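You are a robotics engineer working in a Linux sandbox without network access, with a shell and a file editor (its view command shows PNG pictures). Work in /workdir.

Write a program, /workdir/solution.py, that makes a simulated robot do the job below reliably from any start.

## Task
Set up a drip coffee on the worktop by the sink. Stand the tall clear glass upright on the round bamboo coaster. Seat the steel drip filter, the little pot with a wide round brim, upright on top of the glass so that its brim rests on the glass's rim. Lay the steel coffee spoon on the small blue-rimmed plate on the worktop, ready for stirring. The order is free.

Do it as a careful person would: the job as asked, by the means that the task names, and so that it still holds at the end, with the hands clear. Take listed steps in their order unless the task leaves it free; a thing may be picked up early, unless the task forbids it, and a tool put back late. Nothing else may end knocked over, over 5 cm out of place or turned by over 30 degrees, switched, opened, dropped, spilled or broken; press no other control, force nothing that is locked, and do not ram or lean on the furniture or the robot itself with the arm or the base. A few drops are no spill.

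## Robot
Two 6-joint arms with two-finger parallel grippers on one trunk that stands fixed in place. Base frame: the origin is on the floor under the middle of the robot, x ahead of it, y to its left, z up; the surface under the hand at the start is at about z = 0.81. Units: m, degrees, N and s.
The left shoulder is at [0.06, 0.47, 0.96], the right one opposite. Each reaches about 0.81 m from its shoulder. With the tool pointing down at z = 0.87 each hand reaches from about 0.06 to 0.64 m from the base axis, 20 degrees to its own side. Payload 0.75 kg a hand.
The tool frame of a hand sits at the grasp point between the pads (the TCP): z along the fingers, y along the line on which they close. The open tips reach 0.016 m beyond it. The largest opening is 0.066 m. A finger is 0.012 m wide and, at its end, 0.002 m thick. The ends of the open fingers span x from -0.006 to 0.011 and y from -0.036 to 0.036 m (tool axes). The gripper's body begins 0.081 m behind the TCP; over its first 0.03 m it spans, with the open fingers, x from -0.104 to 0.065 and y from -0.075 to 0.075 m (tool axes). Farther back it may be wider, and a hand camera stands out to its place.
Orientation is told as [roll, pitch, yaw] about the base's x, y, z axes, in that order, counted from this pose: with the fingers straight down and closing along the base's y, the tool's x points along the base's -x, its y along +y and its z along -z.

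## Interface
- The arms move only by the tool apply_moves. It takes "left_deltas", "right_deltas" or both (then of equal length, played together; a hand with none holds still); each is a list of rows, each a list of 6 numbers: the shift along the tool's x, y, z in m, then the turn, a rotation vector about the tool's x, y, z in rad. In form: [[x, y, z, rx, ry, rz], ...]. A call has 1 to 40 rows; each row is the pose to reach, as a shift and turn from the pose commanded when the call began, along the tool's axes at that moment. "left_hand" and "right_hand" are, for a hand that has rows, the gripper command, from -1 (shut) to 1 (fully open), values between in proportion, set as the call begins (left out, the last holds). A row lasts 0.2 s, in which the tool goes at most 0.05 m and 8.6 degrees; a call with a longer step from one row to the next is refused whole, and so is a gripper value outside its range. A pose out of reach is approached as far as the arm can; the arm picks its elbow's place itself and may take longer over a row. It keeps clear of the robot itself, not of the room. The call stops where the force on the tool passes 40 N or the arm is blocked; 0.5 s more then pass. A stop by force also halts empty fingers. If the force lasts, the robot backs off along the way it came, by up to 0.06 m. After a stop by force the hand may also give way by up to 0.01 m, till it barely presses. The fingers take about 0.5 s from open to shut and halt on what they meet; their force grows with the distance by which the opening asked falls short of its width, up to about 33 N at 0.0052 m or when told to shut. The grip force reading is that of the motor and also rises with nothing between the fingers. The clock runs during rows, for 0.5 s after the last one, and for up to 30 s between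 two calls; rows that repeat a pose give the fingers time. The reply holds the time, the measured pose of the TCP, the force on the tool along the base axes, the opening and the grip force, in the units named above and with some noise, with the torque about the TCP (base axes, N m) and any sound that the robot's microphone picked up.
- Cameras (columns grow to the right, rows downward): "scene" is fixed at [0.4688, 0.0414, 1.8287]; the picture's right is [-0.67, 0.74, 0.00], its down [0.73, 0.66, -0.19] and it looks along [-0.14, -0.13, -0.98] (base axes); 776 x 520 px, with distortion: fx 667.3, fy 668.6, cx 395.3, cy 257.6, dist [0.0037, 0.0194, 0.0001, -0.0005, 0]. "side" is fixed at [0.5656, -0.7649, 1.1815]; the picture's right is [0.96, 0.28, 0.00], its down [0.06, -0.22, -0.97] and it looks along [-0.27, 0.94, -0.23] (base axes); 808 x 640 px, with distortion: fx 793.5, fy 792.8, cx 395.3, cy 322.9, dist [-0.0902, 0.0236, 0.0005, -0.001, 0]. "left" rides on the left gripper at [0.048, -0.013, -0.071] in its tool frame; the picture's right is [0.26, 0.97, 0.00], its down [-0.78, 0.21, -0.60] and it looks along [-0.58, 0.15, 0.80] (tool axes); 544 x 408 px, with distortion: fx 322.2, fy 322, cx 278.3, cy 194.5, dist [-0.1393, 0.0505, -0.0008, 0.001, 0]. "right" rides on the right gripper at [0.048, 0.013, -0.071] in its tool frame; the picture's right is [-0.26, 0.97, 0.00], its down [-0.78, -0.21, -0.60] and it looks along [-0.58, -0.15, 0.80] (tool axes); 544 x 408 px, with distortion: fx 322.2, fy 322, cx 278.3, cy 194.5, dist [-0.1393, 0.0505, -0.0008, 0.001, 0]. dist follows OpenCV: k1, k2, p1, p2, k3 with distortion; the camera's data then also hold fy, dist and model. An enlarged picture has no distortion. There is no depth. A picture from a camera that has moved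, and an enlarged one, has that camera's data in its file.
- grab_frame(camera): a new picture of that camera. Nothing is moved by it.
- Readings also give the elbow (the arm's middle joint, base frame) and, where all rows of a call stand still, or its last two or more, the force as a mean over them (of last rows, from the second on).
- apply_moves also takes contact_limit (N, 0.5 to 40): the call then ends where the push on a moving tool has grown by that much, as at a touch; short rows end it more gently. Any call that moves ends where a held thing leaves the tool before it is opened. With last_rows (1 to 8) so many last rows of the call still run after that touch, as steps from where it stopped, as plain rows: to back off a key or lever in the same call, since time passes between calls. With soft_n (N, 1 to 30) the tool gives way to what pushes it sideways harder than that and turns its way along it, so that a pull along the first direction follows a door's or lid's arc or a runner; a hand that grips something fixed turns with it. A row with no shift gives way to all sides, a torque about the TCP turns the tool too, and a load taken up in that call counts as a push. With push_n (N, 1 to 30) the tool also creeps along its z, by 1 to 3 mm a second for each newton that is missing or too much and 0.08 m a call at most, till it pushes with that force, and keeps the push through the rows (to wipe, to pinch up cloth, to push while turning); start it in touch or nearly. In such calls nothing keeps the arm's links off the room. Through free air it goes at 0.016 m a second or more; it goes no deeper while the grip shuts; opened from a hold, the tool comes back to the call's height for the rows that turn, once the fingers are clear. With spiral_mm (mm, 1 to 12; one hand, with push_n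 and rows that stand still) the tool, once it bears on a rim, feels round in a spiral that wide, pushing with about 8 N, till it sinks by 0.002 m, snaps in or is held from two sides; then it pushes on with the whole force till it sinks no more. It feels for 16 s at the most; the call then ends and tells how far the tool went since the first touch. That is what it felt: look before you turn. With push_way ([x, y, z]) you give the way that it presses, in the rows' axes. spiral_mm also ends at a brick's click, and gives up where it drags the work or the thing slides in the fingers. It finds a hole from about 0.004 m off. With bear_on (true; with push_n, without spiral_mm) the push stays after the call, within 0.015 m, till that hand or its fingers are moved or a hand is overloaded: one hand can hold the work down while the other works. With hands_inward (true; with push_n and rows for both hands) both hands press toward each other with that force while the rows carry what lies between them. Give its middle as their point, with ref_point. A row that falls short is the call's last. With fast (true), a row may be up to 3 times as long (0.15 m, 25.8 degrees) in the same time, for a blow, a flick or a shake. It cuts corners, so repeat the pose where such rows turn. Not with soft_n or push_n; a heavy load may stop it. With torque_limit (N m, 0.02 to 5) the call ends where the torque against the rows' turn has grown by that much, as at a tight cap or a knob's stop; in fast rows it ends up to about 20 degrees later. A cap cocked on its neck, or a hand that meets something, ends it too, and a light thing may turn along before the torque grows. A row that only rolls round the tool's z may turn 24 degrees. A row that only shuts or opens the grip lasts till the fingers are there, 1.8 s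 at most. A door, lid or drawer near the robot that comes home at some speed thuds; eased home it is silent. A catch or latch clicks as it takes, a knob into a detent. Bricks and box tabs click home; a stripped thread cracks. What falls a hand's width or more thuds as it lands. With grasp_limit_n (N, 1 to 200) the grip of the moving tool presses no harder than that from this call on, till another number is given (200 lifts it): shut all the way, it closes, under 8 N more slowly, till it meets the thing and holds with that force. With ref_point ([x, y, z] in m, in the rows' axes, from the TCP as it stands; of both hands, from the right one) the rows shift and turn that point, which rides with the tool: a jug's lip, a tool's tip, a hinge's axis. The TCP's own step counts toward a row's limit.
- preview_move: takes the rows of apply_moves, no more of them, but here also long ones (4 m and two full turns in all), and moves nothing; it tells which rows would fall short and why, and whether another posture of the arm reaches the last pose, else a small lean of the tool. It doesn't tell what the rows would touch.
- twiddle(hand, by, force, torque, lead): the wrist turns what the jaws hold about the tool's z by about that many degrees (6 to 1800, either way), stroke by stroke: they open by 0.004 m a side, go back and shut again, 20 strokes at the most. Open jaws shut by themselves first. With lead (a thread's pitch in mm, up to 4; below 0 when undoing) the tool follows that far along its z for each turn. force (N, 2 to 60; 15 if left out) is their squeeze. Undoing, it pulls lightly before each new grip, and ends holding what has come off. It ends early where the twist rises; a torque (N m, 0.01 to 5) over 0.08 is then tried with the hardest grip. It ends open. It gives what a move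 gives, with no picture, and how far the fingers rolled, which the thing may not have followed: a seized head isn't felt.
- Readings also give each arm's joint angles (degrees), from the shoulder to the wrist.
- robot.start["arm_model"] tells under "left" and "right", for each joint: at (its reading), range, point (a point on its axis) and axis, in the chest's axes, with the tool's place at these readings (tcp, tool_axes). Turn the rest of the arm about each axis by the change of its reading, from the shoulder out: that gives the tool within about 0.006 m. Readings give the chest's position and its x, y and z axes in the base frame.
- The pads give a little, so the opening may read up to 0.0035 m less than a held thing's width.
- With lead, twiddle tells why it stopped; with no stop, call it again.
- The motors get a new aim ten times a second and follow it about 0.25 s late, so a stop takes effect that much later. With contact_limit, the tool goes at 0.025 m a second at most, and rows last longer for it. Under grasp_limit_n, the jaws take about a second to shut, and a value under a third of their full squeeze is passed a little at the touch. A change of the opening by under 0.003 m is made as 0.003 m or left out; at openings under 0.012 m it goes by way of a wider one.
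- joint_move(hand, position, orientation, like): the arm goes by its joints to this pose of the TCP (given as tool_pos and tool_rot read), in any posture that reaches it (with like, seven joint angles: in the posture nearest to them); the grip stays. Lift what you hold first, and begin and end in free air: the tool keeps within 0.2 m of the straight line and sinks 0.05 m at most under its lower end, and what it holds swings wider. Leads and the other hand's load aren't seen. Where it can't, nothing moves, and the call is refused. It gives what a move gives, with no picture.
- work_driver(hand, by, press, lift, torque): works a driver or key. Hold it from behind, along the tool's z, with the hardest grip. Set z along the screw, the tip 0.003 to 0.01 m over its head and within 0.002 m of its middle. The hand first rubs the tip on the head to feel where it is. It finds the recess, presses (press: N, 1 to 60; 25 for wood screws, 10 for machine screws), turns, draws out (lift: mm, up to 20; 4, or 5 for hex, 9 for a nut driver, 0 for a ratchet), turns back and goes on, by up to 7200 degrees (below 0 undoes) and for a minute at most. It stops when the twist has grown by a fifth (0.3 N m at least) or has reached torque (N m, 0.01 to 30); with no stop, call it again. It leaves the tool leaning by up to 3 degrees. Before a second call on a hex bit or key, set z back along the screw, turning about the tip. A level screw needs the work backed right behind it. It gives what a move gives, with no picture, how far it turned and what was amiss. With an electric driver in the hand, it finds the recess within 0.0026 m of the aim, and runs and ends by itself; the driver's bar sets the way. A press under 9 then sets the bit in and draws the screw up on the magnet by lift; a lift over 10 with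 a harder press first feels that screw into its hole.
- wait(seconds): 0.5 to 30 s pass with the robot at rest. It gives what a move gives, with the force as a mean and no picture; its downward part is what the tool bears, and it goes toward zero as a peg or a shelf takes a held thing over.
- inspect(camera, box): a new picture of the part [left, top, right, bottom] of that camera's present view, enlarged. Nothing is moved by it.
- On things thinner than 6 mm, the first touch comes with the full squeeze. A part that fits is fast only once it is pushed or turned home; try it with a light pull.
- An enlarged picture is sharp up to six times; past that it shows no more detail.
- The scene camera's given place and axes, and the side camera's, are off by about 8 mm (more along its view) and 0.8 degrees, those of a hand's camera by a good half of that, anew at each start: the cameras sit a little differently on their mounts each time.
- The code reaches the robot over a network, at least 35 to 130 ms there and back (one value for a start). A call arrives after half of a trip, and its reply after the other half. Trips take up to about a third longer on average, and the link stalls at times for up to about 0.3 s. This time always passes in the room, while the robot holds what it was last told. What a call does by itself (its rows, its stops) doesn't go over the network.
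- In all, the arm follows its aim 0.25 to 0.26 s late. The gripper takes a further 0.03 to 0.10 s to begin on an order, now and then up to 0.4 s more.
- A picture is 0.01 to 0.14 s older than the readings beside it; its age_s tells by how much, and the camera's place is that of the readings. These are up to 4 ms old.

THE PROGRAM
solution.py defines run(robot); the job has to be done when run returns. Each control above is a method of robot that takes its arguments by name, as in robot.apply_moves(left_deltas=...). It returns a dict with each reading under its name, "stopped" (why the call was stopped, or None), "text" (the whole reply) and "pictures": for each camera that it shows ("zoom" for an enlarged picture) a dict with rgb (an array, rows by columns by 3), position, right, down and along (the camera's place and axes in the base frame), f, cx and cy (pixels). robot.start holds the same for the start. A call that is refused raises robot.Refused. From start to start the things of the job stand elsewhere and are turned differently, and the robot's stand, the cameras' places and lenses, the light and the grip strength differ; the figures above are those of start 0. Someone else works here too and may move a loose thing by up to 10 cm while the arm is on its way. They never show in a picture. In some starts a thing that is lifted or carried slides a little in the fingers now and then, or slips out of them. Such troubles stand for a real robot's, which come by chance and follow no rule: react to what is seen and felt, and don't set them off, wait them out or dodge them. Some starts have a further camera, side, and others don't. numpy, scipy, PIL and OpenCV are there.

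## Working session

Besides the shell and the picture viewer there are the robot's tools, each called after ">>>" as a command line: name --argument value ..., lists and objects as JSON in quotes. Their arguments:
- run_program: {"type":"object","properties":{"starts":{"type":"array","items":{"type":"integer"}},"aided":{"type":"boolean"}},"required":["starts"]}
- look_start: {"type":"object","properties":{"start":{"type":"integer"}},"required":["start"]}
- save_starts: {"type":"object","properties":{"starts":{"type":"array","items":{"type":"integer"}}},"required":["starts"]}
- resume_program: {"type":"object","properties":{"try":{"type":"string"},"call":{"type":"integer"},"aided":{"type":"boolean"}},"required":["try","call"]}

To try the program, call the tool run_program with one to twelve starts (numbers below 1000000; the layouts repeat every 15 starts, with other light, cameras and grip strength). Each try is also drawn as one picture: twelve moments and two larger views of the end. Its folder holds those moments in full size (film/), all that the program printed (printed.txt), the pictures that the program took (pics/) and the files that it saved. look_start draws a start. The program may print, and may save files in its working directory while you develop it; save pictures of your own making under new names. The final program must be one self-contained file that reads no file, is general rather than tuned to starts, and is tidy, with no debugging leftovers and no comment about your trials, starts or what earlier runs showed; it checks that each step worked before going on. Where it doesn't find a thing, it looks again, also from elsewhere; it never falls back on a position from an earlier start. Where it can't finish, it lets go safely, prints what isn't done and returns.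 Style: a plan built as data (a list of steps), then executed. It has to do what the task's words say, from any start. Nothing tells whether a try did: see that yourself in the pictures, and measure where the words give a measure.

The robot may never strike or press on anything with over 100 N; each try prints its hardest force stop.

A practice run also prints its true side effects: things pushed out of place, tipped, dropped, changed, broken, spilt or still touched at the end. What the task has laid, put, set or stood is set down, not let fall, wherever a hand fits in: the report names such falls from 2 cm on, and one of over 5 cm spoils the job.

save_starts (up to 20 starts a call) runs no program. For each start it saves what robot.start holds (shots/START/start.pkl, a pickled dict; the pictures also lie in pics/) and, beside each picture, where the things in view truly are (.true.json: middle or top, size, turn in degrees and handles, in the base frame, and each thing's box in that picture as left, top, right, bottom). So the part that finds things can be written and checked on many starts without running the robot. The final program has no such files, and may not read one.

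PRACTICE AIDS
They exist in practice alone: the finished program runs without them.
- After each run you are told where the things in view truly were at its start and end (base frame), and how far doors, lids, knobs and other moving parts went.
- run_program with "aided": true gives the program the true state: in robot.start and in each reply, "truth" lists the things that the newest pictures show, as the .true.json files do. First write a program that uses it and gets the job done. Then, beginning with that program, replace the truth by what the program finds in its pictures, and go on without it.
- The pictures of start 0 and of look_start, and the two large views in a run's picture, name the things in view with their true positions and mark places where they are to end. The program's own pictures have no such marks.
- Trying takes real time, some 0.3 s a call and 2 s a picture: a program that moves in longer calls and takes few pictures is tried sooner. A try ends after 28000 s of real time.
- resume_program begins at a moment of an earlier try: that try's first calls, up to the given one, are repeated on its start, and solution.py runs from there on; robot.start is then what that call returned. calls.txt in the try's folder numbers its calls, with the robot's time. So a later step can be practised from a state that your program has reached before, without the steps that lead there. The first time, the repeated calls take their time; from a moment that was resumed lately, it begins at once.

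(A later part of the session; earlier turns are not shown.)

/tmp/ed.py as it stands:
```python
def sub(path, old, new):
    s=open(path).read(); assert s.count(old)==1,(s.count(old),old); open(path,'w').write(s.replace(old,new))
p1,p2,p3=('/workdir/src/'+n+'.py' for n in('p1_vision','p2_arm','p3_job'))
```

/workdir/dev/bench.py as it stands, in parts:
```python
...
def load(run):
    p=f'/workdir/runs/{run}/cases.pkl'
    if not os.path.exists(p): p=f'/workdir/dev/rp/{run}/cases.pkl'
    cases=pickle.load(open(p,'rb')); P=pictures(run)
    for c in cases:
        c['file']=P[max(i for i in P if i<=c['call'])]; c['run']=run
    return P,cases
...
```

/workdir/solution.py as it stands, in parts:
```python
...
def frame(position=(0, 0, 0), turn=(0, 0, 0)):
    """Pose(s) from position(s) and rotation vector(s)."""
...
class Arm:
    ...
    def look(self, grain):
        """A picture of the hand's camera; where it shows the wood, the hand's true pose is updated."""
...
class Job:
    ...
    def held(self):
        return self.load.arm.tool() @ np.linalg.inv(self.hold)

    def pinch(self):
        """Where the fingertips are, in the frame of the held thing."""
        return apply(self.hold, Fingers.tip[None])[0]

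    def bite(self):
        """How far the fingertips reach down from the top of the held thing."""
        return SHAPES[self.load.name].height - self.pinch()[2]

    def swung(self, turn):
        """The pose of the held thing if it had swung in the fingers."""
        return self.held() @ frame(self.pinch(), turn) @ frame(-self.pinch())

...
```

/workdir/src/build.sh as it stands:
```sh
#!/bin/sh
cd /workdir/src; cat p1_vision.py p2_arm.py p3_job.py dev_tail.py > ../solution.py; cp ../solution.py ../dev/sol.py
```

```bash
cd /workdir; grep -n "first_bite" src/p3_job.py; sed -n '/def check_hold/,/def check_bite/p' src/p3_job.py | grep -v "note("
```

```text
184:        self.load = self.hold = self.first_bite = self.watcher = self.sight = None
342:        self.first_bite = self.bite()
376:            slides = [0, *(self.bite() - np.arange(0.005, self.first_bite + 0.003, 0.007))] if seen is None else [0]
392:        loose = name != "spoon" and self.bite() < min(self.LEAST_BITE, self.first_bite - 0.01)
425:        arm, slid = self.load.arm, self.first_bite - self.bite()
    def check_hold(self, seen=None):
        """See in the hand's camera how the thing sits in the fingers now.

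        The watching hand may have `seen` it, which settles how far it has slid, and how the glass leans.
        """
        name, arm, _ = self.load
        if arm.opening < self.EMPTY:
            raise Setback(f"the {name} is not in the fingers")
        view, guess = arm.look(self.grain), self.held()
        if name == "spoon":
            fits = [view.fit(SHAPES[name], guess, [0.004, 0.0005, 0.002, 0, 0.08, 0.02], self.pinch(), draws=600)]
        else:
            view, spread, fits = view.uncovered(), [0.003, 0.001, 0.003, 0.04, 0.06, 0], []
            slides = [0, *(self.bite() - np.arange(0.005, self.first_bite + 0.003, 0.007))] if seen is None else [0]
            if seen is not None and name == "glass":
                guess, spread[3:5] = self.swung(np.cross([0, 0, 1], seen[:3, 2] @ guess[:3, :3])), [0.005, 0.005]
            if seen is not None and abs(seen[2, 3] - guess[2, 3]) > 0.007:
                guess = lifted(guess, seen[2, 3] - guess[2, 3])
            for slide in slides:
                pose, score = view.fit(Pinched(SHAPES[name]), guess @ frame((0, 0, -slide)), spread,
                                       self.pinch() + [0, 0, slide], draws=600)
                fits.append((pose, score - 0.02 * (slide != 0)))
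        pose, score = max(fits, key=lambda fit: fit[1])
        self.hold = np.linalg.inv(pose if score > self.SEEN[name] else guess) @ arm.tool()

    def check_bite(self):
```

```bash
cd /workdir; python3 - <<'E'
exec(open('/tmp/ed.py').read())
sub(p3,'self.load = self.hold = self.first_bite = self.watcher','self.load = self.hold = self.first_pinch = self.watcher')
sub(p3,'        self.first_bite = self.bite()\n','        self.first_pinch = self.pinch()\n')
sub(p3,'''    def swung(self, turn):''','''    def slid(self):
        """How far the held thing has slid toward the fingertips."""
        return self.pinch()[2] - self.first_pinch[2]

    def swung(self, turn):''')
sub(p3,'''        The watching hand may have `seen` it, which settles how far it has slid, and how the glass leans.
''','''        The watching hand may have `seen` it, which settles how far it has slid, and how the glass leans.
        A curved wall centres itself between flat fingers, so sideways each fit begins at the first pinch.
''')
sub(p3,'''        view, guess = arm.look(self.grain), self.held()
        if name == "spoon":
''','''        if name != "spoon":
            self.hold = frame((self.first_pinch - self.pinch()) * [1, 0, 0]) @ self.hold
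        view, guess = arm.look(self.grain), self.held()
        if name == "spoon":
''')
sub(p3,'''            slides = [0, *(self.bite() - np.arange(0.005, self.first_bite + 0.003, 0.007))] if seen is None else [0]
''','''            bites = np.arange(0.005, self.bite() + self.slid() + 0.003, 0.007)
            slides = [0, *(self.bite() - bites)] if seen is None else [0]
''')
sub(p3,'self.bite() < min(self.LEAST_BITE, self.first_bite - 0.01)','self.bite() < self.LEAST_BITE and self.slid() > 0.01')
sub(p3,'''        arm, slid = self.load.arm, self.first_bite - self.bite()
        doubt = slid if slid > 0.008 else 0
''','''        arm, doubt = self.load.arm, self.slid() if self.slid() > 0.008 else 0
''')
E
sh src/build.sh; python3 -m py_compile solution.py; grep -n "first_bite" solution.py
```

```text
(no output)
```

>>> run_program --starts '[58,7317,2353,102,70,71,72,73,74,75,76,77]' --aided true

```text
start 58: the program ran to its end; ended at 224 s after 126 calls; force stops 0; side effects: none; picture: runs/020_start58/film.png
truly, at the start (base frame, m): tall glass middle [0.578, -0.036, 0.868], turned -42.0 degrees; bamboo coaster middle [0.35, 0.061, 0.813], turned 118.0 degrees; drip coffee filter middle [0.3, 0.202, 0.843], turned 30.0 degrees; coffee spoon middle [0.41, 0.318, 0.815], turned 168.0 degrees; small plate middle [0.556, 0.18, 0.821], turned -97.0 degrees; dish brush middle [0.4, 0.5, 0.83], turned -90.0 degrees; opened fish sauce bottle cap middle [0.72, 0.31, 1.004], turned -90.0 degrees; bag of lemons middle [0.744, -0.598, 1.236], turned -90.0 degrees; sink tap spout middle [0.692, -0.862, 1.154], turned to 0.0 degrees (shut 0.0, open 60.0); opened fish sauce bottle middle [0.72, 0.31, 0.91], turned -90.0 degrees; soap pump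 middle [0.756, -0.51, 0.965], slid to -0.0 (shut 0.0, open 0.014); mung bean jar lid middle [0.71, 0.43, 0.915], turned -90.0 degrees; muddy lime middle [0.42, -0.044, 0.829], turned -90.0 degrees; small plate middle [0.46, -0.68, 0.639], turned -90.0 degrees; rice bowl middle [0.44, -0.522, 0.656], turned -90.0 degrees; mung bean jar middle [0.71, 0.43, 0.865], turned -90.0 degrees
truly, at the end (base frame, m): tall glass middle [0.349, 0.058, 0.874], turned -43.0 degrees; bamboo coaster middle [0.35, 0.061, 0.813], turned 118.0 degrees; drip coffee filter middle [0.349, 0.059, 0.96], turned 31.0 degrees; coffee spoon middle [0.568, 0.169, 0.83], turned 151.0 degrees; small plate middle [0.556, 0.18, 0.821], turned -97.0 degrees; dish brush middle [0.4, 0.5, 0.83], turned -90.0 degrees
truly, parts that move: sink tap spout turns from 0 (shut) to 60 (open) degrees: 0 at the start, 0 to 0 on the way, 0 at the end; soap pump slides from 0 (shut) to 14 (open) mm: -0 at the start, -0 to -0 on the way, -0 at the end; tomato ketchup bottle flip lid turns from 0 (shut) to 150 (open) degrees: -0 at the start, -0 to -0 on the way, -0 at the end; top window-side drawer slides from 0 (shut) to 360 (open) mm: -0 at the start, -0 to -0 on the way, -0 at the end
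................................................................................................................................................................................................................................................................................................................................................................................................................................................................................................................................................................................................................................................................................................................................................................................................................................................................................................................................................................................................................................................................................................................................................................................................................................................................................................................................................................................................................................................................................................................................................................................................................................................................................................................................................................................................................................................................................................................................................................................................................................................................................................................................................................................................................................................................................................................................................................................................................................................................................................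...................................................................................................

start 7317: the program ran to its end; ended at 226 s after 128 calls; force stops 0; side effects: none; picture: runs/020_start7317/film.png
truly, at the start (base frame, m): tall glass middle [0.537, -0.031, 0.868], turned -116.0 degrees; bamboo coaster middle [0.297, -0.045, 0.813], turned 94.0 degrees; drip coffee filter middle [0.331, 0.111, 0.843], turned -100.0 degrees; coffee spoon middle [0.307, 0.31, 0.815], turned 120.0 degrees; small plate middle [0.553, 0.166, 0.821], turned 102.0 degrees; dish brush middle [0.4, 0.45, 0.83], turned -90.0 degrees; opened fish sauce bottle cap middle [0.72, 0.26, 1.004], turned -90.0 degrees; mung bean jar lid middle [0.71, 0.38, 0.915], turned -90.0 degrees; tomato ketchup bottle flip lid middle [0.73, 0.485, 1.01], turned to -0.0 degrees (shut 0.0, open 150.0); opened fish sauce bottle middle [0.72, 0.26, 0.91], turned -90.0 degrees; mung bean jar middle [0.71, 0.38, 0.865], turned -90.0 degrees; tomato ketchup bottle middle [0.73, 0.485, 0.908], turned -90.0 degrees; bag of lemons middle [0.744, -0.648, 1.236], turned -90.0 degrees; flask cup middle [0.73, 0.59, 1.042], turned -90.0 degrees; soap pump middle [0.756, -0.56, 0.965], slid to -0.0 (shut 0.0, open 0.014); sink tap spout middle [0.692, -0.912, 1.154], turned to 0.0 degrees (shut 0.0, open 60.0)
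truly, at the end (base frame, m): tall glass middle [0.297, -0.049, 0.874], turned -122.0 degrees; bamboo coaster middle [0.297, -0.045, 0.813], turned 94.0 degrees; drip coffee filter middle [0.297, -0.046, 0.96], turned -131.0 degrees; coffee spoon middle [0.55, 0.162, 0.835], turned 149.0 degrees; small plate middle [0.553, 0.166, 0.821], turned 102.0 degrees; dish brush middle [0.4, 0.45, 0.83], turned -90.0 degrees; wiping cloth middle [0.49, 0.751, 0.816], its own corners [[0.371, 0.786, 0.813], [0.372, 0.782, 0.82], [0.589, 0.818, 0.819], [0.588, 0.823, 0.813]], 53% lying open; flask cup middle [0.73, 0.59, 1.042], turned -90.0 degrees
truly, parts that move: tomato ketchup bottle flip lid turns from 0 (shut) to 150 (open) degrees: -0 at the start, -0 to -0 on the way, -0 at the end; soap pump slides from 0 (shut) to 14 (open) mm: -0 at the start, -0 to -0 on the way, -0 at the end; sink tap spout turns from 0 (shut) to 60 (open) degrees: 0 at the start, 0 to 0 on the way, 0 at the end; top window-side drawer slides from 0 (shut) to 360 (open) mm: -0 at the start, -0 to -0 on the way, -0 at the end; basin cupboard right door turns from 0 (shut) to 100 (open) degrees: 0 at the start, 0 to 0 on the way, 0 at the end
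................................................................................................................................................................................................................................................................................................................................................................................................................................................................................................................................................................................................................................................................................................................................................................................................................................................................................................................................................................................................................................................................................................................................................................................................................................................................................................................................................................................................................................................................................................................................................................................................................................................................................................................................................................................................................................................................................................................................................................................................................................................................................................................................................................................................................................................................................................................................................................................................................................................................................................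...................................................................................................

start 2353: the program ran to its end; ended at 266 s after 151 calls; force stops 0; side effects: none; picture: runs/020_start2353/film.png
truly, at the start (base frame, m): tall glass middle [0.578, -0.036, 0.868], turned -42.0 degrees; bamboo coaster middle [0.35, 0.061, 0.813], turned 118.0 degrees; drip coffee filter middle [0.3, 0.202, 0.843], turned 30.0 degrees; coffee spoon middle [0.41, 0.318, 0.815], turned 168.0 degrees; small plate middle [0.556, 0.18, 0.821], turned -97.0 degrees; dish brush middle [0.4, 0.5, 0.83], turned -90.0 degrees; bag of lemons middle [0.744, -0.598, 1.236], turned -90.0 degrees; sink tap spout middle [0.692, -0.862, 1.154], turned to 0.0 degrees (shut 0.0, open 60.0); opened fish sauce bottle cap middle [0.72, 0.31, 1.004], turned -90.0 degrees; soap pump middle [0.756, -0.51, 0.965], slid to -0.0 (shut 0.0, open 0.014); small plate middle [0.46, -0.68, 0.639], turned -90.0 degrees; rice bowl middle [0.44, -0.522, 0.656], turned -90.0 degrees; muddy lime middle [0.42, -0.044, 0.829], turned -90.0 degrees; bag of chayote middle [0.745, -0.42, 1.234], turned -90.0 degrees; rice bowl middle [0.765, -0.632, 0.842], turned -90.0 degrees
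truly, at the end (base frame, m): tall glass middle [0.353, 0.063, 0.874], turned -18.0 degrees; bamboo coaster middle [0.35, 0.061, 0.813], turned 118.0 degrees; drip coffee filter middle [0.351, 0.065, 0.96], turned 11.0 degrees; coffee spoon middle [0.573, 0.172, 0.83], turned 168.0 degrees; small plate middle [0.556, 0.18, 0.821], turned -97.0 degrees; dish brush middle [0.4, 0.5, 0.83], turned -90.0 degrees; wiping cloth middle [0.49, 0.801, 0.816], its own corners [[0.371, 0.836, 0.813], [0.372, 0.832, 0.82], [0.589, 0.868, 0.819], [0.588, 0.872, 0.813]], 53% lying open
truly, parts that move: sink tap spout turns from 0 (shut) to 60 (open) degrees: 0 at the start, 0 to 0 on the way, 0 at the end; soap pump slides from 0 (shut) to 14 (open) mm: -0 at the start, -0 to -0 on the way, -0 at the end; tomato ketchup bottle flip lid turns from 0 (shut) to 150 (open) degrees: -0 at the start, -0 to -0 on the way, -0 at the end; top window-side drawer slides from 0 (shut) to 360 (open) mm: -0 at the start, -0 to -0 on the way, -0 at the end
................................................................................................................................................................................................................................................................................................................................................................................................................................................................................................................................................................................................................................................................................................................................................................................................................................................................................................................................................................................................................................................................................................................................................................................................................................................................................................................................................................................................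...................................................................................................................................................................................................................................................................................................................................................................................................................................................................................................................................................................................................................................................................................................................................................................................................................................................................................................................................................................................................................................................................................................................................................................................................

start 102: the program ran to its end; ended at 357 s after 191 calls; force stops 0; side effects: none; picture: runs/020_start102/film.png
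truly, at the start (base frame, m): tall glass middle [0.537, -0.031, 0.868], turned -116.0 degrees; bamboo coaster middle [0.297, -0.045, 0.813], turned 94.0 degrees; drip coffee filter middle [0.331, 0.111, 0.843], turned -100.0 degrees; coffee spoon middle [0.307, 0.31, 0.815], turned 120.0 degrees; small plate middle [0.553, 0.166, 0.821], turned 102.0 degrees; bag of lemons middle [0.744, -0.648, 1.236], turned -90.0 degrees; dish brush middle [0.4, 0.45, 0.83], turned -90.0 degrees; soap pump middle [0.756, -0.56, 0.965], slid to -0.0 (shut 0.0, open 0.014); sink tap spout middle [0.692, -0.912, 1.154], turned to 0.0 degrees (shut 0.0, open 60.0); rice bowl middle [0.44, -0.572, 0.656], turned -90.0 degrees; bag of chayote middle [0.745, -0.47, 1.234], turned -90.0 degrees; small plate middle [0.46, -0.73, 0.639], turned -90.0 degrees
truly, at the end (base frame, m): tall glass middle [0.294, -0.048, 0.874], turned -160.0 degrees; bamboo coaster middle [0.289, -0.045, 0.813], turned 95.0 degrees; drip coffee filter middle [0.296, -0.047, 0.96], turned -131.0 degrees; coffee spoon middle [0.55, 0.163, 0.835], turned 150.0 degrees; small plate middle [0.553, 0.166, 0.821], turned 102.0 degrees; dish brush middle [0.4, 0.45, 0.83], turned -90.0 degrees; wiping cloth middle [0.49, 0.751, 0.816], its own corners [[0.371, 0.786, 0.813], [0.372, 0.782, 0.82], [0.589, 0.818, 0.819], [0.588, 0.823, 0.813]], 53% lying open; flask cup middle [0.73, 0.59, 1.042], turned -90.0 degrees; tomato ketchup bottle flip lid middle [0.73, 0.485, 1.01], turned to -0.0 degrees (shut 0.0, open 150.0); kumquat syrup jar lid middle [0.69, 0.69, 0.895], turned -90.0 degrees; bag of chayote middle [0.745, -0.47, 1.234], turned -90.0 degrees; muddy lime middle [0.37, -0.161, 0.828], turned -90.0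 degrees
truly, parts that move: soap pump slides from 0 (shut) to 14 (open) mm: -0 at the start, -0 to -0 on the way, -0 at the end; sink tap spout turns from 0 (shut) to 60 (open) degrees: 0 at the start, 0 to 0 on the way, 0 at the end; tomato ketchup bottle flip lid turns from 0 (shut) to 150 (open) degrees: -0 at the start, -0 to -0 on the way, -0 at the end; top window-side drawer slides from 0 (shut) to 360 (open) mm: -0 at the start, -0 to -0 on the way, -0 at the end
...............................................................................................................................................................................................................................................................................................................................................................................................................................................................................................................................................................................................................................................................................................................................................................................................................................................................................................................................................................................................................................................................................................................................................................................................................................................................................................................................................................................................................................................................................................................................................................................................................................................................................................................................................................................................................................................................................................................................................................................................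....................................................................................................................................................................................................................................................................................................................................................................................................................................................................................................................................................................................................

start 70: the program ran to its end; ended at 295 s after 149 calls; force stops 0; side effects: none; picture: runs/020_start70/film.png
truly, at the start (base frame, m): tall glass middle [0.55, -0.146, 0.868], turned 135.0 degrees; bamboo coaster middle [0.33, -0.097, 0.813], turned 170.0 degrees; drip coffee filter middle [0.353, 0.039, 0.843], turned 94.0 degrees; coffee spoon middle [0.397, 0.171, 0.815], turned 180.0 degrees; small plate middle [0.536, 0.02, 0.821], turned -83.0 degrees; sink tap spout middle [0.692, -0.862, 1.154], turned to 0.0 degrees (shut 0.0, open 60.0); muddy lime middle [0.42, -0.209, 0.829], turned -90.0 degrees
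truly, at the end (base frame, m): tall glass middle [0.327, -0.098, 0.874], turned 124.0 degrees; bamboo coaster middle [0.33, -0.097, 0.813], turned 170.0 degrees; drip coffee filter middle [0.33, -0.101, 0.96], turned 90.0 degrees; coffee spoon middle [0.52, 0.025, 0.83], turned -40.0 degrees; small plate middle [0.536, 0.02, 0.821], turned -83.0 degrees; dish brush middle [0.4, 0.5, 0.83], turned -90.0 degrees; muddy lime middle [0.37, -0.269, 0.828], turned -90.0 degrees; wiping cloth middle [0.49, 0.801, 0.816], its own corners [[0.371, 0.836, 0.813], [0.372, 0.832, 0.82], [0.589, 0.868, 0.819], [0.588, 0.873, 0.813]], 53% lying open
truly, parts that move: sink tap spout turns from 0 (shut) to 60 (open) degrees: 0 at the start, 0 to 0 on the way, 0 at the end; soap pump slides from 0 (shut) to 14 (open) mm: -0 at the start, -0 to -0 on the way, -0 at the end; tomato ketchup bottle flip lid turns from 0 (shut) to 150 (open) degrees: -0 at the start, -0 to -0 on the way, -0 at the end; top window-side drawer slides from 0 (shut) to 360 (open) mm: -0 at the start, -0 to -0 on the way, -0 at the end
................................................................................................................................................................................................................................................................................................................................................................................................................................................................................................................................................................................................................................................................................................................................................................................................................................................................................................................................................................................................................................................................................................................................................................................................................................................................................................................................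...................................................................................................................................................................................................................................................................................................................................................................................................................................................................................................................................................................................................................................................................................................................................................................................................................................................................................................................................................................................................................................................................................................................................................................................................................................................................

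start 71: the program ran to its end; ended at 239 s after 130 calls; force stops 0; side effects: none; picture: runs/020_start71/film.png
truly, at the start (base frame, m): tall glass middle [0.55, -0.212, 0.868], turned -162.0 degrees; bamboo coaster middle [0.312, -0.139, 0.813], turned -56.0 degrees; drip coffee filter middle [0.36, 0.04, 0.843], turned 170.0 degrees; coffee spoon middle [0.47, 0.151, 0.815], turned -5.0 degrees; small plate middle [0.529, -0.018, 0.821], turned -1.0 degrees; muddy lime middle [0.42, -0.218, 0.829], turned -90.0 degrees; sink tap spout middle [0.692, -0.912, 1.154], turned to 0.0 degrees (shut 0.0, open 60.0); dish brush middle [0.4, 0.45, 0.83], turned -90.0 degrees
truly, at the end (base frame, m): tall glass middle [0.311, -0.14, 0.874], turned 170.0 degrees; bamboo coaster middle [0.312, -0.139, 0.813], turned -57.0 degrees; drip coffee filter middle [0.314, -0.141, 0.96], turned 160.0 degrees; coffee spoon middle [0.526, -0.023, 0.835], turned -52.0 degrees; small plate middle [0.529, -0.018, 0.821], turned -1.0 degrees; dish brush middle [0.4, 0.45, 0.83], turned -90.0 degrees; muddy lime middle [0.37, -0.278, 0.828], turned -90.0 degrees; wiping cloth middle [0.49, 0.751, 0.816], its own corners [[0.371, 0.786, 0.813], [0.372, 0.782, 0.82], [0.589, 0.818, 0.819], [0.588, 0.823, 0.813]], 53% lying open; muddy lime middle [0.42, -0.218, 0.829], turned -90.0 degrees
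truly, parts that move: sink tap spout turns from 0 (shut) to 60 (open) degrees: 0 at the start, 0 to 0 on the way, 0 at the end; soap pump slides from 0 (shut) to 14 (open) mm: -0 at the start, -0 to -0 on the way, -0 at the end; top window-side drawer slides from 0 (shut) to 360 (open) mm: -0 at the start, -0 to -0 on the way, -0 at the end
.......................................................................................................................................................................................................................................................................................................................................................................................................................................................................................................................................................................................................................................................................................................................................................................................................................................................................................................................................................................................................................................................................................................................................................................................................................................................................................................................................................................................................................................................................................................................................................................................................................................................................................................................................................................................................................................................................................................................................................................................................................................................................................................................................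............................................................................................................................................................................................................................................................................................................................................................................................................................................................

start 72: the program ran to its end; ended at 300 s after 155 calls; force stops 0; side effects: none; picture: runs/020_start72/film.png
truly, at the start (base frame, m): tall glass middle [0.537, -0.031, 0.868], turned -116.0 degrees; bamboo coaster middle [0.297, -0.045, 0.813], turned 94.0 degrees; drip coffee filter middle [0.331, 0.111, 0.843], turned -100.0 degrees; coffee spoon middle [0.307, 0.31, 0.815], turned 120.0 degrees; small plate middle [0.553, 0.166, 0.821], turned 102.0 degrees; dish brush middle [0.4, 0.45, 0.83], turned -90.0 degrees; opened fish sauce bottle cap middle [0.72, 0.26, 1.004], turned -90.0 degrees; bag of lemons middle [0.744, -0.648, 1.236], turned -90.0 degrees; mung bean jar lid middle [0.71, 0.38, 0.915], turned -90.0 degrees; opened fish sauce bottle middle [0.72, 0.26, 0.91], turned -90.0 degrees; soap pump middle [0.756, -0.56, 0.965], slid to -0.0 (shut 0.0, open 0.014); tomato ketchup bottle flip lid middle [0.73, 0.485, 1.01], turned to -0.0 degrees (shut 0.0, open 150.0); sink tap spout middle [0.692, -0.912, 1.154], turned to 0.0 degrees (shut 0.0, open 60.0); mung bean jar middle [0.71, 0.38, 0.865], turned -90.0 degrees; rice bowl middle [0.44, -0.572, 0.656], turned -90.0 degrees; bag of chayote middle [0.745, -0.47, 1.234], turned -90.0 degrees
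truly, at the end (base frame, m): tall glass middle [0.302, -0.046, 0.874], turned -124.0 degrees; bamboo coaster middle [0.297, -0.045, 0.813], turned 94.0 degrees; drip coffee filter middle [0.303, -0.045, 0.96], turned -138.0 degrees; coffee spoon middle [0.551, 0.163, 0.835], turned 149.0 degrees; small plate middle [0.553, 0.166, 0.821], turned 102.0 degrees; dish brush middle [0.4, 0.45, 0.83], turned -90.0 degrees; wiping cloth middle [0.49, 0.751, 0.816], its own corners [[0.371, 0.786, 0.813], [0.372, 0.782, 0.82], [0.589, 0.818, 0.819], [0.588, 0.822, 0.813]], 53% lying open
truly, parts that move: soap pump slides from 0 (shut) to 14 (open) mm: -0 at the start, -0 to -0 on the way, -0 at the end; tomato ketchup bottle flip lid turns from 0 (shut) to 150 (open) degrees: -0 at the start, -0 to -0 on the way, -0 at the end; sink tap spout turns from 0 (shut) to 60 (open) degrees: 0 at the start, 0 to 0 on the way, 0 at the end; top window-side drawer slides from 0 (shut) to 360 (open) mm: -0 at the start, -0 to -0 on the way, -0 at the end; basin cupboard right door turns from 0 (shut) to 100 (open) degrees: 0 at the start, 0 to 0 on the way, 0 at the end
.................................................................................................................................................................................................................................................................................................................................................................................................................................................................................................................................................................................................................................................................................................................................................................................................................................................................................................................................................................................................................................................................................................................................................................................................................................................................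..................................................................................................................................................................................................................................................................................................................................................................................................................................................................................................................................................................................................................................................................................................................................................................................................................................................................................................................................................................................................................................................................................................................................................................................................................................................................................................................................

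start 73: the program ran to its end; ended at 232 s after 131 calls; force stops 0; side effects: none; picture: runs/020_start73/film.png
truly, at the start (base frame, m): tall glass middle [0.578, -0.036, 0.868], turned -42.0 degrees; bamboo coaster middle [0.35, 0.061, 0.813], turned 118.0 degrees; drip coffee filter middle [0.3, 0.202, 0.843], turned 30.0 degrees; coffee spoon middle [0.41, 0.318, 0.815], turned 168.0 degrees; small plate middle [0.556, 0.18, 0.821], turned -97.0 degrees; dish brush middle [0.4, 0.5, 0.83], turned -90.0 degrees; opened fish sauce bottle cap middle [0.72, 0.31, 1.004], turned -90.0 degrees; bag of lemons middle [0.744, -0.598, 1.236], turned -90.0 degrees; sink tap spout middle [0.692, -0.862, 1.154], turned to 0.0 degrees (shut 0.0, open 60.0); mung bean jar lid middle [0.71, 0.43, 0.915], turned -90.0 degrees; opened fish sauce bottle middle [0.72, 0.31, 0.91], turned -90.0 degrees; soap pump middle [0.756, -0.51, 0.965], slid to -0.0 (shut 0.0, open 0.014); tomato ketchup bottle flip lid middle [0.73, 0.535, 1.01], turned to -0.0 degrees (shut 0.0, open 150.0); mung bean jar middle [0.71, 0.43, 0.865], turned -90.0 degrees; small plate middle [0.46, -0.68, 0.639], turned -90.0 degrees; rice bowl middle [0.44, -0.522, 0.656], turned -90.0 degrees
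truly, at the end (base frame, m): tall glass middle [0.352, 0.06, 0.874], turned -41.0 degrees; bamboo coaster middle [0.35, 0.061, 0.813], turned 118.0 degrees; drip coffee filter middle [0.352, 0.06, 0.96], turned 1.0 degrees; coffee spoon middle [0.55, 0.18, 0.834], turned 150.0 degrees; small plate middle [0.556, 0.18, 0.821], turned -97.0 degrees; dish brush middle [0.4, 0.5, 0.83], turned -90.0 degrees; wiping cloth middle [0.49, 0.801, 0.816], its own corners [[0.371, 0.836, 0.813], [0.372, 0.832, 0.82], [0.589, 0.868, 0.819], [0.588, 0.873, 0.813]], 53% lying open; tomato ketchup bottle flip lid middle [0.73, 0.535, 1.01], turned to -0.0 degrees (shut 0.0, open 150.0)
truly, parts that move: sink tap spout turns from 0 (shut) to 60 (open) degrees: 0 at the start, 0 to 0 on the way, 0 at the end; soap pump slides from 0 (shut) to 14 (open) mm: -0 at the start, -0 to -0 on the way, -0 at the end; tomato ketchup bottle flip lid turns from 0 (shut) to 150 (open) degrees: -0 at the start, -0 to -0 on the way, -0 at the end; top window-side drawer slides from 0 (shut) to 360 (open) mm: -0 at the start, -0 to -0 on the way, -0 at the end
..........................................................................................................................................................................................................................................................................................................................................................................................................................................................................................................................................................................................................................................................................................................................................................................................................................................................................................................................................................................................................................................................................................................................................................................................................................................................................................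.........................................................................................................................................................................................................................................................................................................................................................................................................................................................................................................................................................................................................................................................................................................................................................................................................................................................................................................................................................................................................................................................................................................................................................................................................................................................................................................

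start 74: the program ran to its end; ended at 222 s after 123 calls; force stops 0; side effects: none; picture: runs/020_start74/film.png
truly, at the start (base frame, m): tall glass middle [0.549, -0.032, 0.868], turned 56.0 degrees; bamboo coaster middle [0.32, 0.037, 0.813], turned -7.0 degrees; drip coffee filter middle [0.298, 0.149, 0.843], turned -91.0 degrees; coffee spoon middle [0.41, 0.161, 0.815], turned -85.0 degrees; small plate middle [0.573, 0.261, 0.821], turned -72.0 degrees; dish brush middle [0.4, 0.5, 0.83], turned -90.0 degrees; sink tap spout middle [0.692, -0.862, 1.154], turned to 0.0 degrees (shut 0.0, open 60.0); bag of lemons middle [0.744, -0.598, 1.236], turned -90.0 degrees; opened fish sauce bottle cap middle [0.72, 0.31, 1.004], turned -90.0 degrees; soap pump middle [0.756, -0.51, 0.965], slid to -0.0 (shut 0.0, open 0.014); muddy lime middle [0.42, -0.091, 0.829], turned -90.0 degrees; small plate middle [0.46, -0.68, 0.639], turned -90.0 degrees; opened fish sauce bottle middle [0.72, 0.31, 0.91], turned -90.0 degrees; rice bowl middle [0.44, -0.522, 0.656], turned -90.0 degrees; mung bean jar lid middle [0.71, 0.43, 0.915], turned -90.0 degrees
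truly, at the end (base frame, m): tall glass middle [0.321, 0.036, 0.874], turned 42.0 degrees; bamboo coaster middle [0.32, 0.037, 0.813], turned -7.0 degrees; drip coffee filter middle [0.318, 0.036, 0.96], turned -113.0 degrees; coffee spoon middle [0.576, 0.255, 0.834], turned -30.0 degrees; small plate middle [0.574, 0.26, 0.821], turned -71.0 degrees; dish brush middle [0.4, 0.5, 0.83], turned -90.0 degrees; wiping cloth middle [0.49, 0.801, 0.816], its own corners [[0.371, 0.836, 0.813], [0.372, 0.832, 0.82], [0.589, 0.868, 0.819], [0.588, 0.873, 0.813]], 53% lying open; tomato ketchup bottle flip lid middle [0.73, 0.535, 1.01], turned to -0.0 degrees (shut 0.0, open 150.0); flask cup middle [0.73, 0.64, 1.042], turned -90.0 degrees
truly, parts that move: sink tap spout turns from 0 (shut) to 60 (open) degrees: 0 at the start, 0 to 0 on the way, 0 at the end; soap pump slides from 0 (shut) to 14 (open) mm: -0 at the start, -0 to -0 on the way, -0 at the end; tomato ketchup bottle flip lid turns from 0 (shut) to 150 (open) degrees: -0 at the start, -0 to -0 on the way, -0 at the end; top window-side drawer slides from 0 (shut) to 360 (open) mm: -0 at the start, -0 to -0 on the way, -0 at the end
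................................................................................................................................................................................................................................................................................................................................................................................................................................................................................................................................................................................................................................................................................................................................................................................................................................................................................................................................................................................................................................................................................................................................................................................................................................................................................................................................................................................................................................................................................................................................................................................................................................................................................................................................................................................................................................................................................................................................................................................................................................................................................................................................................................................................................................................................................................................................................................................................................................................................................................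...................................................................................................

start 75: the program ran to its end; ended at 256 s after 141 calls; force stops 0; side effects: none; picture: runs/020_start75/film.png
truly, at the start (base frame, m): tall glass middle [0.57, -0.179, 0.868], turned 31.0 degrees; bamboo coaster middle [0.308, -0.092, 0.813], turned 112.0 degrees; drip coffee filter middle [0.293, 0.041, 0.843], turned -162.0 degrees; coffee spoon middle [0.419, 0.2, 0.815], turned 148.0 degrees; small plate middle [0.505, -0.006, 0.821], turned -4.0 degrees; muddy lime middle [0.391, -0.24, 0.829], turned -90.0 degrees; sink tap spout middle [0.692, -0.862, 1.154], turned to 0.0 degrees (shut 0.0, open 60.0); muddy lime middle [0.341, -0.3, 0.828], turned -90.0 degrees
truly, at the end (base frame, m): tall glass middle [0.31, -0.092, 0.874], turned 51.0 degrees; bamboo coaster middle [0.308, -0.092, 0.813], turned 112.0 degrees; drip coffee filter middle [0.309, -0.095, 0.96], turned -153.0 degrees; coffee spoon middle [0.512, -0.025, 0.83], turned 133.0 degrees; small plate middle [0.505, -0.006, 0.821], turned -4.0 degrees; dish brush middle [0.4, 0.5, 0.83], turned -90.0 degrees; muddy lime middle [0.341, -0.3, 0.828], turned -90.0 degrees; muddy lime middle [0.391, -0.24, 0.829], turned -90.0 degrees; wiping cloth middle [0.49, 0.801, 0.816], its own corners [[0.371, 0.836, 0.813], [0.372, 0.832, 0.82], [0.589, 0.868, 0.819], [0.588, 0.873, 0.813]], 53% lying open; tomato ketchup bottle flip lid middle [0.73, 0.535, 1.01], turned to -0.0 degrees (shut 0.0, open 150.0); flask cup middle [0.73, 0.64, 1.042], turned -90.0 degrees
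truly, parts that move: sink tap spout turns from 0 (shut) to 60 (open) degrees: 0 at the start, 0 to 0 on the way, 0 at the end; tomato ketchup bottle flip lid turns from 0 (shut) to 150 (open) degrees: -0 at the start, -0 to -0 on the way, -0 at the end; soap pump slides from 0 (shut) to 14 (open) mm: -0 at the start, -0 to -0 on the way, -0 at the end; top window-side drawer slides from 0 (shut) to 360 (open) mm: -0 at the start, -0 to -0 on the way, -0 at the end
........................................................................................................................................................................................................................................................................................................................................................................................................................................................................................................................................................................................................................................................................................................................................................................................................................................................................................................................................................................................................................................................................................................................................................................................................................................................................................................................................................................................................................................................................................................................................................................................................................................................................................................................................................................................................................................................................................................................................................................................................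...........................................................................................................................................................................................................................................................................................................................................................................................................................................................................................................................................................................................

start 76: the program ran to its end; ended at 251 s after 139 calls; force stops 0; side effects: none; picture: runs/020_start76/film.png
truly, at the start (base frame, m): tall glass middle [0.59, -0.158, 0.868], turned -54.0 degrees; bamboo coaster middle [0.31, -0.094, 0.813], turned -38.0 degrees; drip coffee filter middle [0.337, 0.073, 0.843], turned -130.0 degrees; coffee spoon middle [0.478, 0.217, 0.815], turned -2.0 degrees; small plate middle [0.531, 0.08, 0.821], turned 48.0 degrees; muddy lime middle [0.42, -0.151, 0.829], turned -90.0 degrees; sink tap spout middle [0.692, -0.862, 1.154], turned to 0.0 degrees (shut 0.0, open 60.0); muddy lime middle [0.37, -0.211, 0.828], turned -90.0 degrees
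truly, at the end (base frame, m): tall glass middle [0.31, -0.096, 0.874], turned -52.0 degrees; bamboo coaster middle [0.31, -0.094, 0.813], turned -38.0 degrees; drip coffee filter middle [0.31, -0.096, 0.96], turned -150.0 degrees; coffee spoon middle [0.527, 0.075, 0.835], turned -50.0 degrees; small plate middle [0.531, 0.08, 0.821], turned 48.0 degrees; dish brush middle [0.4, 0.5, 0.83], turned -90.0 degrees; wiping cloth middle [0.49, 0.801, 0.816], its own corners [[0.371, 0.836, 0.813], [0.372, 0.832, 0.82], [0.589, 0.868, 0.819], [0.588, 0.872, 0.813]], 53% lying open; muddy lime middle [0.37, -0.211, 0.828], turned -90.0 degrees
truly, parts that move: sink tap spout turns from 0 (shut) to 60 (open) degrees: 0 at the start, 0 to 0 on the way, 0 at the end; soap pump slides from 0 (shut) to 14 (open) mm: -0 at the start, -0 to -0 on the way, -0 at the end; top window-side drawer slides from 0 (shut) to 360 (open) mm: -0 at the start, -0 to -0 on the way, -0 at the end; tomato ketchup bottle flip lid turns from 0 (shut) to 150 (open) degrees: -0 at the start, -0 to -0 on the way, -0 at the end
..............................................................................................................................................................................................................................................................................................................................................................................................................................................................................................................................................................................................................................................................................................................................................................................................................................................................................................................................................................................................................................................................................................................................................................................................................................................................................................................................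.....................................................................................................................................................................................................................................................................................................................................................................................................................................................................................................................................................................................................................................................................................................................................................................................................................................................................................................................................................................................................................................................................................................................................................................................................................................................................

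start 77: the program ran to its end; ended at 231 s after 128 calls; force stops 0; side effects: none; picture: runs/020_start77/film.png
truly, at the start (base frame, m): tall glass middle [0.547, -0.059, 0.868], turned -56.0 degrees; bamboo coaster middle [0.299, -0.039, 0.813], turned 138.0 degrees; drip coffee filter middle [0.313, 0.182, 0.843], turned 84.0 degrees; coffee spoon middle [0.388, 0.315, 0.815], turned 6.0 degrees; small plate middle [0.516, 0.128, 0.821], turned 61.0 degrees; sink tap spout middle [0.692, -0.862, 1.154], turned to 0.0 degrees (shut 0.0, open 60.0); bag of lemons middle [0.744, -0.598, 1.236], turned -90.0 degrees; muddy lime middle [0.42, -0.096, 0.829], turned -90.0 degrees; dish brush middle [0.4, 0.5, 0.83], turned -90.0 degrees; soap pump middle [0.756, -0.51, 0.965], slid to -0.0 (shut 0.0, open 0.014); muddy lime middle [0.37, -0.156, 0.828], turned -90.0 degrees; opened fish sauce bottle cap middle [0.72, 0.31, 1.004], turned -90.0 degrees; bag of chayote middle [0.745, -0.42, 1.234], turned -90.0 degrees
truly, at the end (base frame, m): tall glass middle [0.3, -0.043, 0.874], turned -57.0 degrees; bamboo coaster middle [0.299, -0.039, 0.813], turned 138.0 degrees; drip coffee filter middle [0.299, -0.04, 0.96], turned 45.0 degrees; coffee spoon middle [0.501, 0.134, 0.83], turned -42.0 degrees; small plate middle [0.516, 0.128, 0.821], turned 61.0 degrees; dish brush middle [0.4, 0.5, 0.83], turned -90.0 degrees
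truly, parts that move: sink tap spout turns from 0 (shut) to 60 (open) degrees: 0 at the start, 0 to 0 on the way, 0 at the end; soap pump slides from 0 (shut) to 14 (open) mm: -0 at the start, -0 to -0 on the way, -0 at the end; tomato ketchup bottle flip lid turns from 0 (shut) to 150 (open) degrees: -0 at the start, -0 to -0 on the way, -0 at the end; top window-side drawer slides from 0 (shut) to 360 (open) mm: -0 at the start, -0 to -0 on the way, -0 at the end
........................................................................................................................................................................................................................................................................................................................................................................................................................................................................................................................................................................................................................................................................................................................................................................................................................................................................................................................................................................................................................................................................................................................................................................................................................................................................................................................................................................................................................................................................................................................................................................................................................................................................................................................................................................................................................................................................................................................................................................................................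...........................................................................................................................................................................................................................................................................................................................................................................................................................................................................................................................................................................................
```

```bash
cd /workdir; python3 dev/summ.py 020 | cut -c1-170 | grep -v "^== .*done  done  done$" | sed 's/  */ /g'; echo; grep -v "search\|found\|route\|confirm" runs/020_start102/printed.txt | sed 's/| sh.*//' | cut -c1-170 | sed 's/  */ /g' | sed -n '3,46p'
```

```text
 ?? no lock at call 104 leeway 0.5 took 0.3
 gl [-1 -3 61] t0 | sp [ 12 -11 9] t6 | fi [ 0 1 86] t0
 >> MOVED spoon call 62 apply_moves [0.397, 0.171, 0.815] -> [0.367, 0.099, 0.815] tilt 0 last seen at call 61
 [ 65 132.9s] pick sees spoon [405.2 173. 815. ] lean [0. 0.] v=0.0635 | -true [38.2 74. 0. ] tilt 0 
 Setback: the spoon is not where it was seen
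 gl [-3 -1 61] t0 | sp [-16 5 9] t6 | fi [ 3 -3 86] t0
 slides ['gl@33:-20', 'sp@72:-4', 'fi@108:-19', 'fi@110:-5']
 gl [-1 -1 61] t0 | sp [-3 -5 14] t1 | fi [ 3 -1 86] t0
 >> MOVED glass call 23 apply_moves [0.537, -0.031, 0.868] -> [0.541, -0.029, 0.868] tilt 0 last seen at call 22
 >> MOVED glass call 24 grab_frame [0.541, -0.029, 0.868] -> [0.563, -0.019, 0.868] tilt 0 last seen at call 23
 >> MOVED glass call 25 apply_moves [0.563, -0.019, 0.868] -> [0.608, 0.002, 0.868] tilt 0 last seen at call 24
 [ 28 57.3s] pick sees glass [567.5 -21.7 867.5] lean [0. 0.] v=0.0668 | -true [-40.5 -23.7 -0.5] tilt 0 
 Setback: the glass is not where it was seen
 ?? no lock at call 41 leeway 3.0 took 2.6
 gl [ 5 -1 61] t0 | sp [-2 -3 14] t2 | fi [ 1 1 86] t0
 ?? no lock at call 81 leeway 0.4 took 0.2
 ?? no lock at call 85 leeway 0.4 took 0.2
 slides ['gl@34:-5', 'gl@36:-10']
 gl [ 2 -1 61] t0 | sp [-6 0 13] t9 | fi [ 0 0 86] t0
 gl [ 1 -1 61] t0 | sp [ 2 -5 13] t8 | fi [-3 0 86] t0
 >> MOVED spoon call 66 apply_moves [0.419, 0.2, 0.815] -> [0.451, 0.114, 0.815] tilt 0 last seen at call 65
 [ 67 124.6s] pick sees spoon [410. 206.4 815. ] lean [0. 0.] v=0.0199 | -true [-41. 92.4 0. ] tilt 0 
 Setback: the spoon is not where it was seen
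 slides ['gl@31:4']
 gl [ 2 -1 61] t0 | sp [ 7 -19 9] t6 | fi [-1 -3 86] t0
 >> MOVED glass call 23 apply_moves [0.59, -0.158, 0.868] -> [0.552, -0.202, 0.868] tilt 0 last seen at call 22
 [ 24 51.5s] pick sees glass [ 607.6 -165.2 867.5] lean [0. 0.] v=0.06 | -true [55.6 36.8 -0.5] tilt 0 
 Setback: the glass is not where it was seen
 >> MOVED glass call 25 apply_moves [0.552, -0.202, 0.868] -> [0.533, -0.226, 0.868] tilt 0 last seen at call 24
 slides ['fi@119:-7']
 gl [ 0 -2 61] t0 | sp [-4 -5 14] t2 | fi [ 0 0 86] t0
 ?? no lock at call 82 leeway 0.4 took 0.2
 ?? no lock at call 112 leeway 1.6 took 0.3
 ?? no lock at call 116 leeway 1.6 took 0.4
 ?? no lock at call 119 leeway 1.5 took 0.3
 slides ['fi@105:-6']
 gl [ 1 -3 61] t0 | sp [-15 6 9] t6 | fi [-1 3 86] t0
 [ 33 67.2s] held glass [440.3 -11.7 871.5] lean [ 0.5 -4.9] v=[ 0.4208 0.0025 -0.0189 2.6426 -3.5936 0. ] | -true [-11.7 -10.7 1.5] tilt 4 
 Setback: the glass is sliding out of the fingers
 [ 63 125.7s] held glass [396.6 -37.1 869.6] lean [0.3 0.4] v=[ 0.436 0.0056 -0.0181 -0.753 0.3379 -0. ] | -true [-13.4 -10.1 1.6] tilt 1 
 Setback: the glass is sliding out of the fingers
 >> MOVED coaster call 133 apply_moves [0.297, -0.045, 0.813] -> [0.289, -0.045, 0.813] tilt 0 last seen at call 132
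 slides ['gl@33:-19', 'gl@63:-18', 'gl@134:-28']
 gl [154 49 55] t0 | gl [111 10 55] t0 | sp [-3 -3 14] t2 | gl [ 5 -3 61] t0 | fi [ 2 1 86] t0
 !! call 32 apply_moves ['stopped in row 11 (right hand): the held thing left the tool; the commanded pose is now the measured one'] glass [0.52, 0.003, 0.868]
 Setback: the right arm stopped in row 11 (right hand): the held thing left the tool; the commanded pose is now the measured one
 ?? no lock at call 105 leeway 0.4 took 0.2
 ?? no lock at call 108 leeway 0.4 took 0.2
 gl [ 3 2 61] t0 | sp [17 -8 9] t6 | fi [-2 2 86] t0
 gl [ 0 -4 61] t0 | sp [-3 -4 14] t1 | fi [ 0 3 86] t0
conf-co 0.63(75) 0.66(74) | pick-gl 0.06(76) 0.07(72) | held-gl 0.24(72) 0.35(74) | watc-gl 0.26(72) 0.29(2353) | stil-gl 0.03(102) 0.03(2353) | conf-pl 0.78(70) 0.8(72) 

[ 17 32.3s] grasp right glass [526.7 -42.6 867.5] lean [0. 0.] v=[60. 60. 35.251 0.035 0.057 0.199] | -true [-10.3 -11.6 -0.5] tilt 0
[ 22 51.9s] overhead glass [526.7 -42.6 867.5] lean [0. 0.] v=0 | -true [-10.3 -11.6 -0.5] tilt 0 
[ 24 54.1s] pick sees glass [525.9 -42.2 867.5] lean [0. 0.] v=0.4485 | -true [-11.1 -11.2 -0.5] tilt 0 
[ 26 56.5s] pick sees glass [525.3 -42.9 867.5] lean [0. 0.] v=0.4577 | -true [-11.7 -11.9 -0.5] tilt 0 
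[ 27 59.9s] at grasp glass [526.8 -42.8 867.8] lean [-0.1 -0. ] v=0.0014 | -true [-10.2 -11.8 -0.2] tilt 0
[ 28 61.7s] shut glass [526.1 -42.1 868. ] lean [-0.1 -0. ] v=0.0053 | -true [-9.9 -9.1 -1. ] tilt 2
[ 30 63.1s] held glass [523.4 -45.9 874.7] lean [-2.1 0.9] v=[ 0.3961 0.0053 0.0015 -2.6869 -1.4032 -0. ] | -true [ -8.6 -10.9 0.7] tilt 2 
[ 33 67.2s] held glass [440.3 -11.7 871.5] lean [ 0.5 -4.9] v=[ 0.4208 0.0025 -0.0189 2.6426 -3.5936 0. ] | -true [-11.7 -10.7 1.5] tilt 4 
Setback: the glass is sliding out of the fingers
[ 34 67.2s] held glass [439.9 -11.4 871.4] lean [ 0.5 -5.1] v=[ 0.4456 0.0025 0.0002 0.1242 -0.1501 -0. ] | -true [-11.1 -9.4 1.4] tilt 4 
[ 35 72.5s] down glass [438.5 -5. 870.6] lean [-0.2 -0. ] v=0.001 | -true [-10.5 -9. 1.6] tilt 2
PLACED down gl [152 49 56] t2
[ 36 73.7s] down glass [440.1 -2.9 870.4] lean [-0.4 -0.6] v=0.004 | -true [-10.9 -7.9 2.4] tilt 2
[ 42 90.1s] still glass [281.7 -57. 873.5] lean [0. 0.] v=0.035 | -true [-169.3 -61. 5.5] tilt 0
PLACED still gl [154 49 55] t0
[ 47 90.1s] grasp left glass [439.6 -6.9 867.5] lean [0. 0.] v=[-70. -70. 25.376 -0.034 0.066 0.1 ] | -true [-11.4 -10.9 -0.5] tilt 0
[ 52 110.8s] overhead glass [439.6 -6.9 867.5] lean [0. 0.] v=0 | -true [-11.4 -10.9 -0.5] tilt 0 
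[ 54 113.0s] pick sees glass [438.5 -10.2 867.5] lean [0. 0.] v=0.455 | -true [-12.5 -14.2 -0.5] tilt 0 
[ 56 115.4s] pick sees glass [438.6 -8.8 867.5] lean [0. 0.] v=0.4393 | -true [-12.4 -12.8 -0.5] tilt 0 
[ 57 118.9s] at grasp glass [439.4 -8.7 867.7] lean [ 0. -0.1] v=0.0009 | -true [-11.6 -12.7 -0.3] tilt 0
[ 58 120.7s] shut glass [440.3 -9.5 868.4] lean [-0.1 0.1] v=0.0077 | -true [ -8.7 -12.5 0.4] tilt 1
[ 60 122.1s] held glass [438.9 -7.2 880.4] lean [-4.1 0.2] v=[ 0.4317 0.0077 0.0025 3.9898 -1.6618 -0. ] | -true [ -7.1 -11.2 2.4] tilt 1 
[ 63 125.7s] held glass [396.6 -37.1 869.6] lean [0.3 0.4] v=[ 0.436 0.0056 -0.0181 -0.753 0.3379 -0. ] | -true [-13.4 -10.1 1.6] tilt 1 
Setback: the glass is sliding out of the fingers
[ 64 125.7s] held glass [396.1 -37.1 869.9] lean [0.2 0.4] v=[ 0.4644 0.0056 0. 0.0948 -0.042 0. ] | -true [-13.9 -10.1 1.9] tilt 1 
[ 65 129.3s] down glass [398. -42.1 872.5] lean [-0.4 0.9] v=0.001 | -true [-11. -10.1 3.5] tilt 3
PLACED down gl [112 13 56] t3
[ 71 147.9s] still glass [282.8 -56.7 873.5] lean [0. 0.] v=0.0294 | -true [-125.2 -21.7 5.5] tilt 0
PLACED still gl [111 10 55] t0
[ 76 147.9s] grasp left spoon [298.9 298.6 815. ] lean [0. 0.] v=[119.099 150. 20. -0. 0.349 0.08 ] | -true [ -8.1 -11.4 -0. ] tilt 0
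[ 81 163.4s] overhead spoon [298.9 298.6 815. ] lean [0. 0.] v=0 | -true [ -8.1 -11.4 -0. ] tilt 0 
[ 83 167.0s] pick sees spoon [298.6 297.6 815. ] lean [0. 0.] v=0.8045 | -true [ -8.4 -12.4 -0. ] tilt 0 
[ 85 169.8s] pick sees spoon [298.6 297.9 815. ] lean [0. 0.] v=0.8017 | -true [ -8.4 -12.1 -0. ] tilt 0 
[ 87 173.0s] at grasp spoon [303.3 295.7 816.7] lean [-0.6 0.2] v=0.0054 | -true [ -3.7 -14.3 1.7] tilt 0
[ 88 174.8s] shut spoon [304. 295.2 817.2] lean [-0.7 0.1] v=0.005 | -true [ -7. -15.8 2.2] tilt 0
[ 90 176.3s] held spoon [302.1 300. 832.8] lean [ 0.2 -1. ] v=[ 0.5523 0.005 -0.0014 0. -1.4964 0.511 ] | -true [ -8.9 -12. -0.2] tilt 0 
[ 93 179.7s] held spoon [328.3 273.4 833.6] lean [0. 0.7] v=[ 0.5631 0.005 0.0002 0. -0.2863 -0.0097] | -true [ -8.7 -11.6 -0.4] tilt 2 
[ 95 183.1s] held spoon [404.9 223.9 857.9] lean [0.5 1. ] v=[ 0.5149 0.005 0.001 -0. -0.2897 -0.0398] | -true [-10.1 -13.1 0.9] tilt 2 
[ 97 187.6s] held spoon [538.5 146.8 854.9] lean [-1.8 1.2] v=[ 0.4778 0.005 -0.0013 0. 1.6593 -0.6345] | -true [-10.5 -14.2 -1.1] tilt 2 
[100 189.8s] watch held spoon [541.5 153.9 848.1] lean [-0.3 1.1] v=0.5026 | -true [-10.5 -12.1 0.1] tilt 0
[101 189.8s] held spoon [541.7 152.3 846.1] lean [ 1.1 -0.5] v=[ 0.5028 0.005 -0.0014 -0. -1.2088 0.1082] | -true [-10.3 -13.7 -1.9] tilt 0 
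[104 192.7s] watch held spoon [542.3 150.7 844.4] lean [-0.8 0.7] v=0.4501 | -true [ -7.7 -12.3 -0.6] tilt 1
[105 192.7s] held spoon [539.6 148.9 842.8] lean [ 1.4 -0.7] v=[ 0.5073 0.005 -0.0002 0. -1.7649 0.3951] | -true [-10.4 -14.1 -2.2] tilt 1 
[106 195.6s] down spoon [539.5 148.9 834.6] lean [-0.3 0.2] v=0.001 | -true [-10.5 -13.1 -3.4] tilt 3
```

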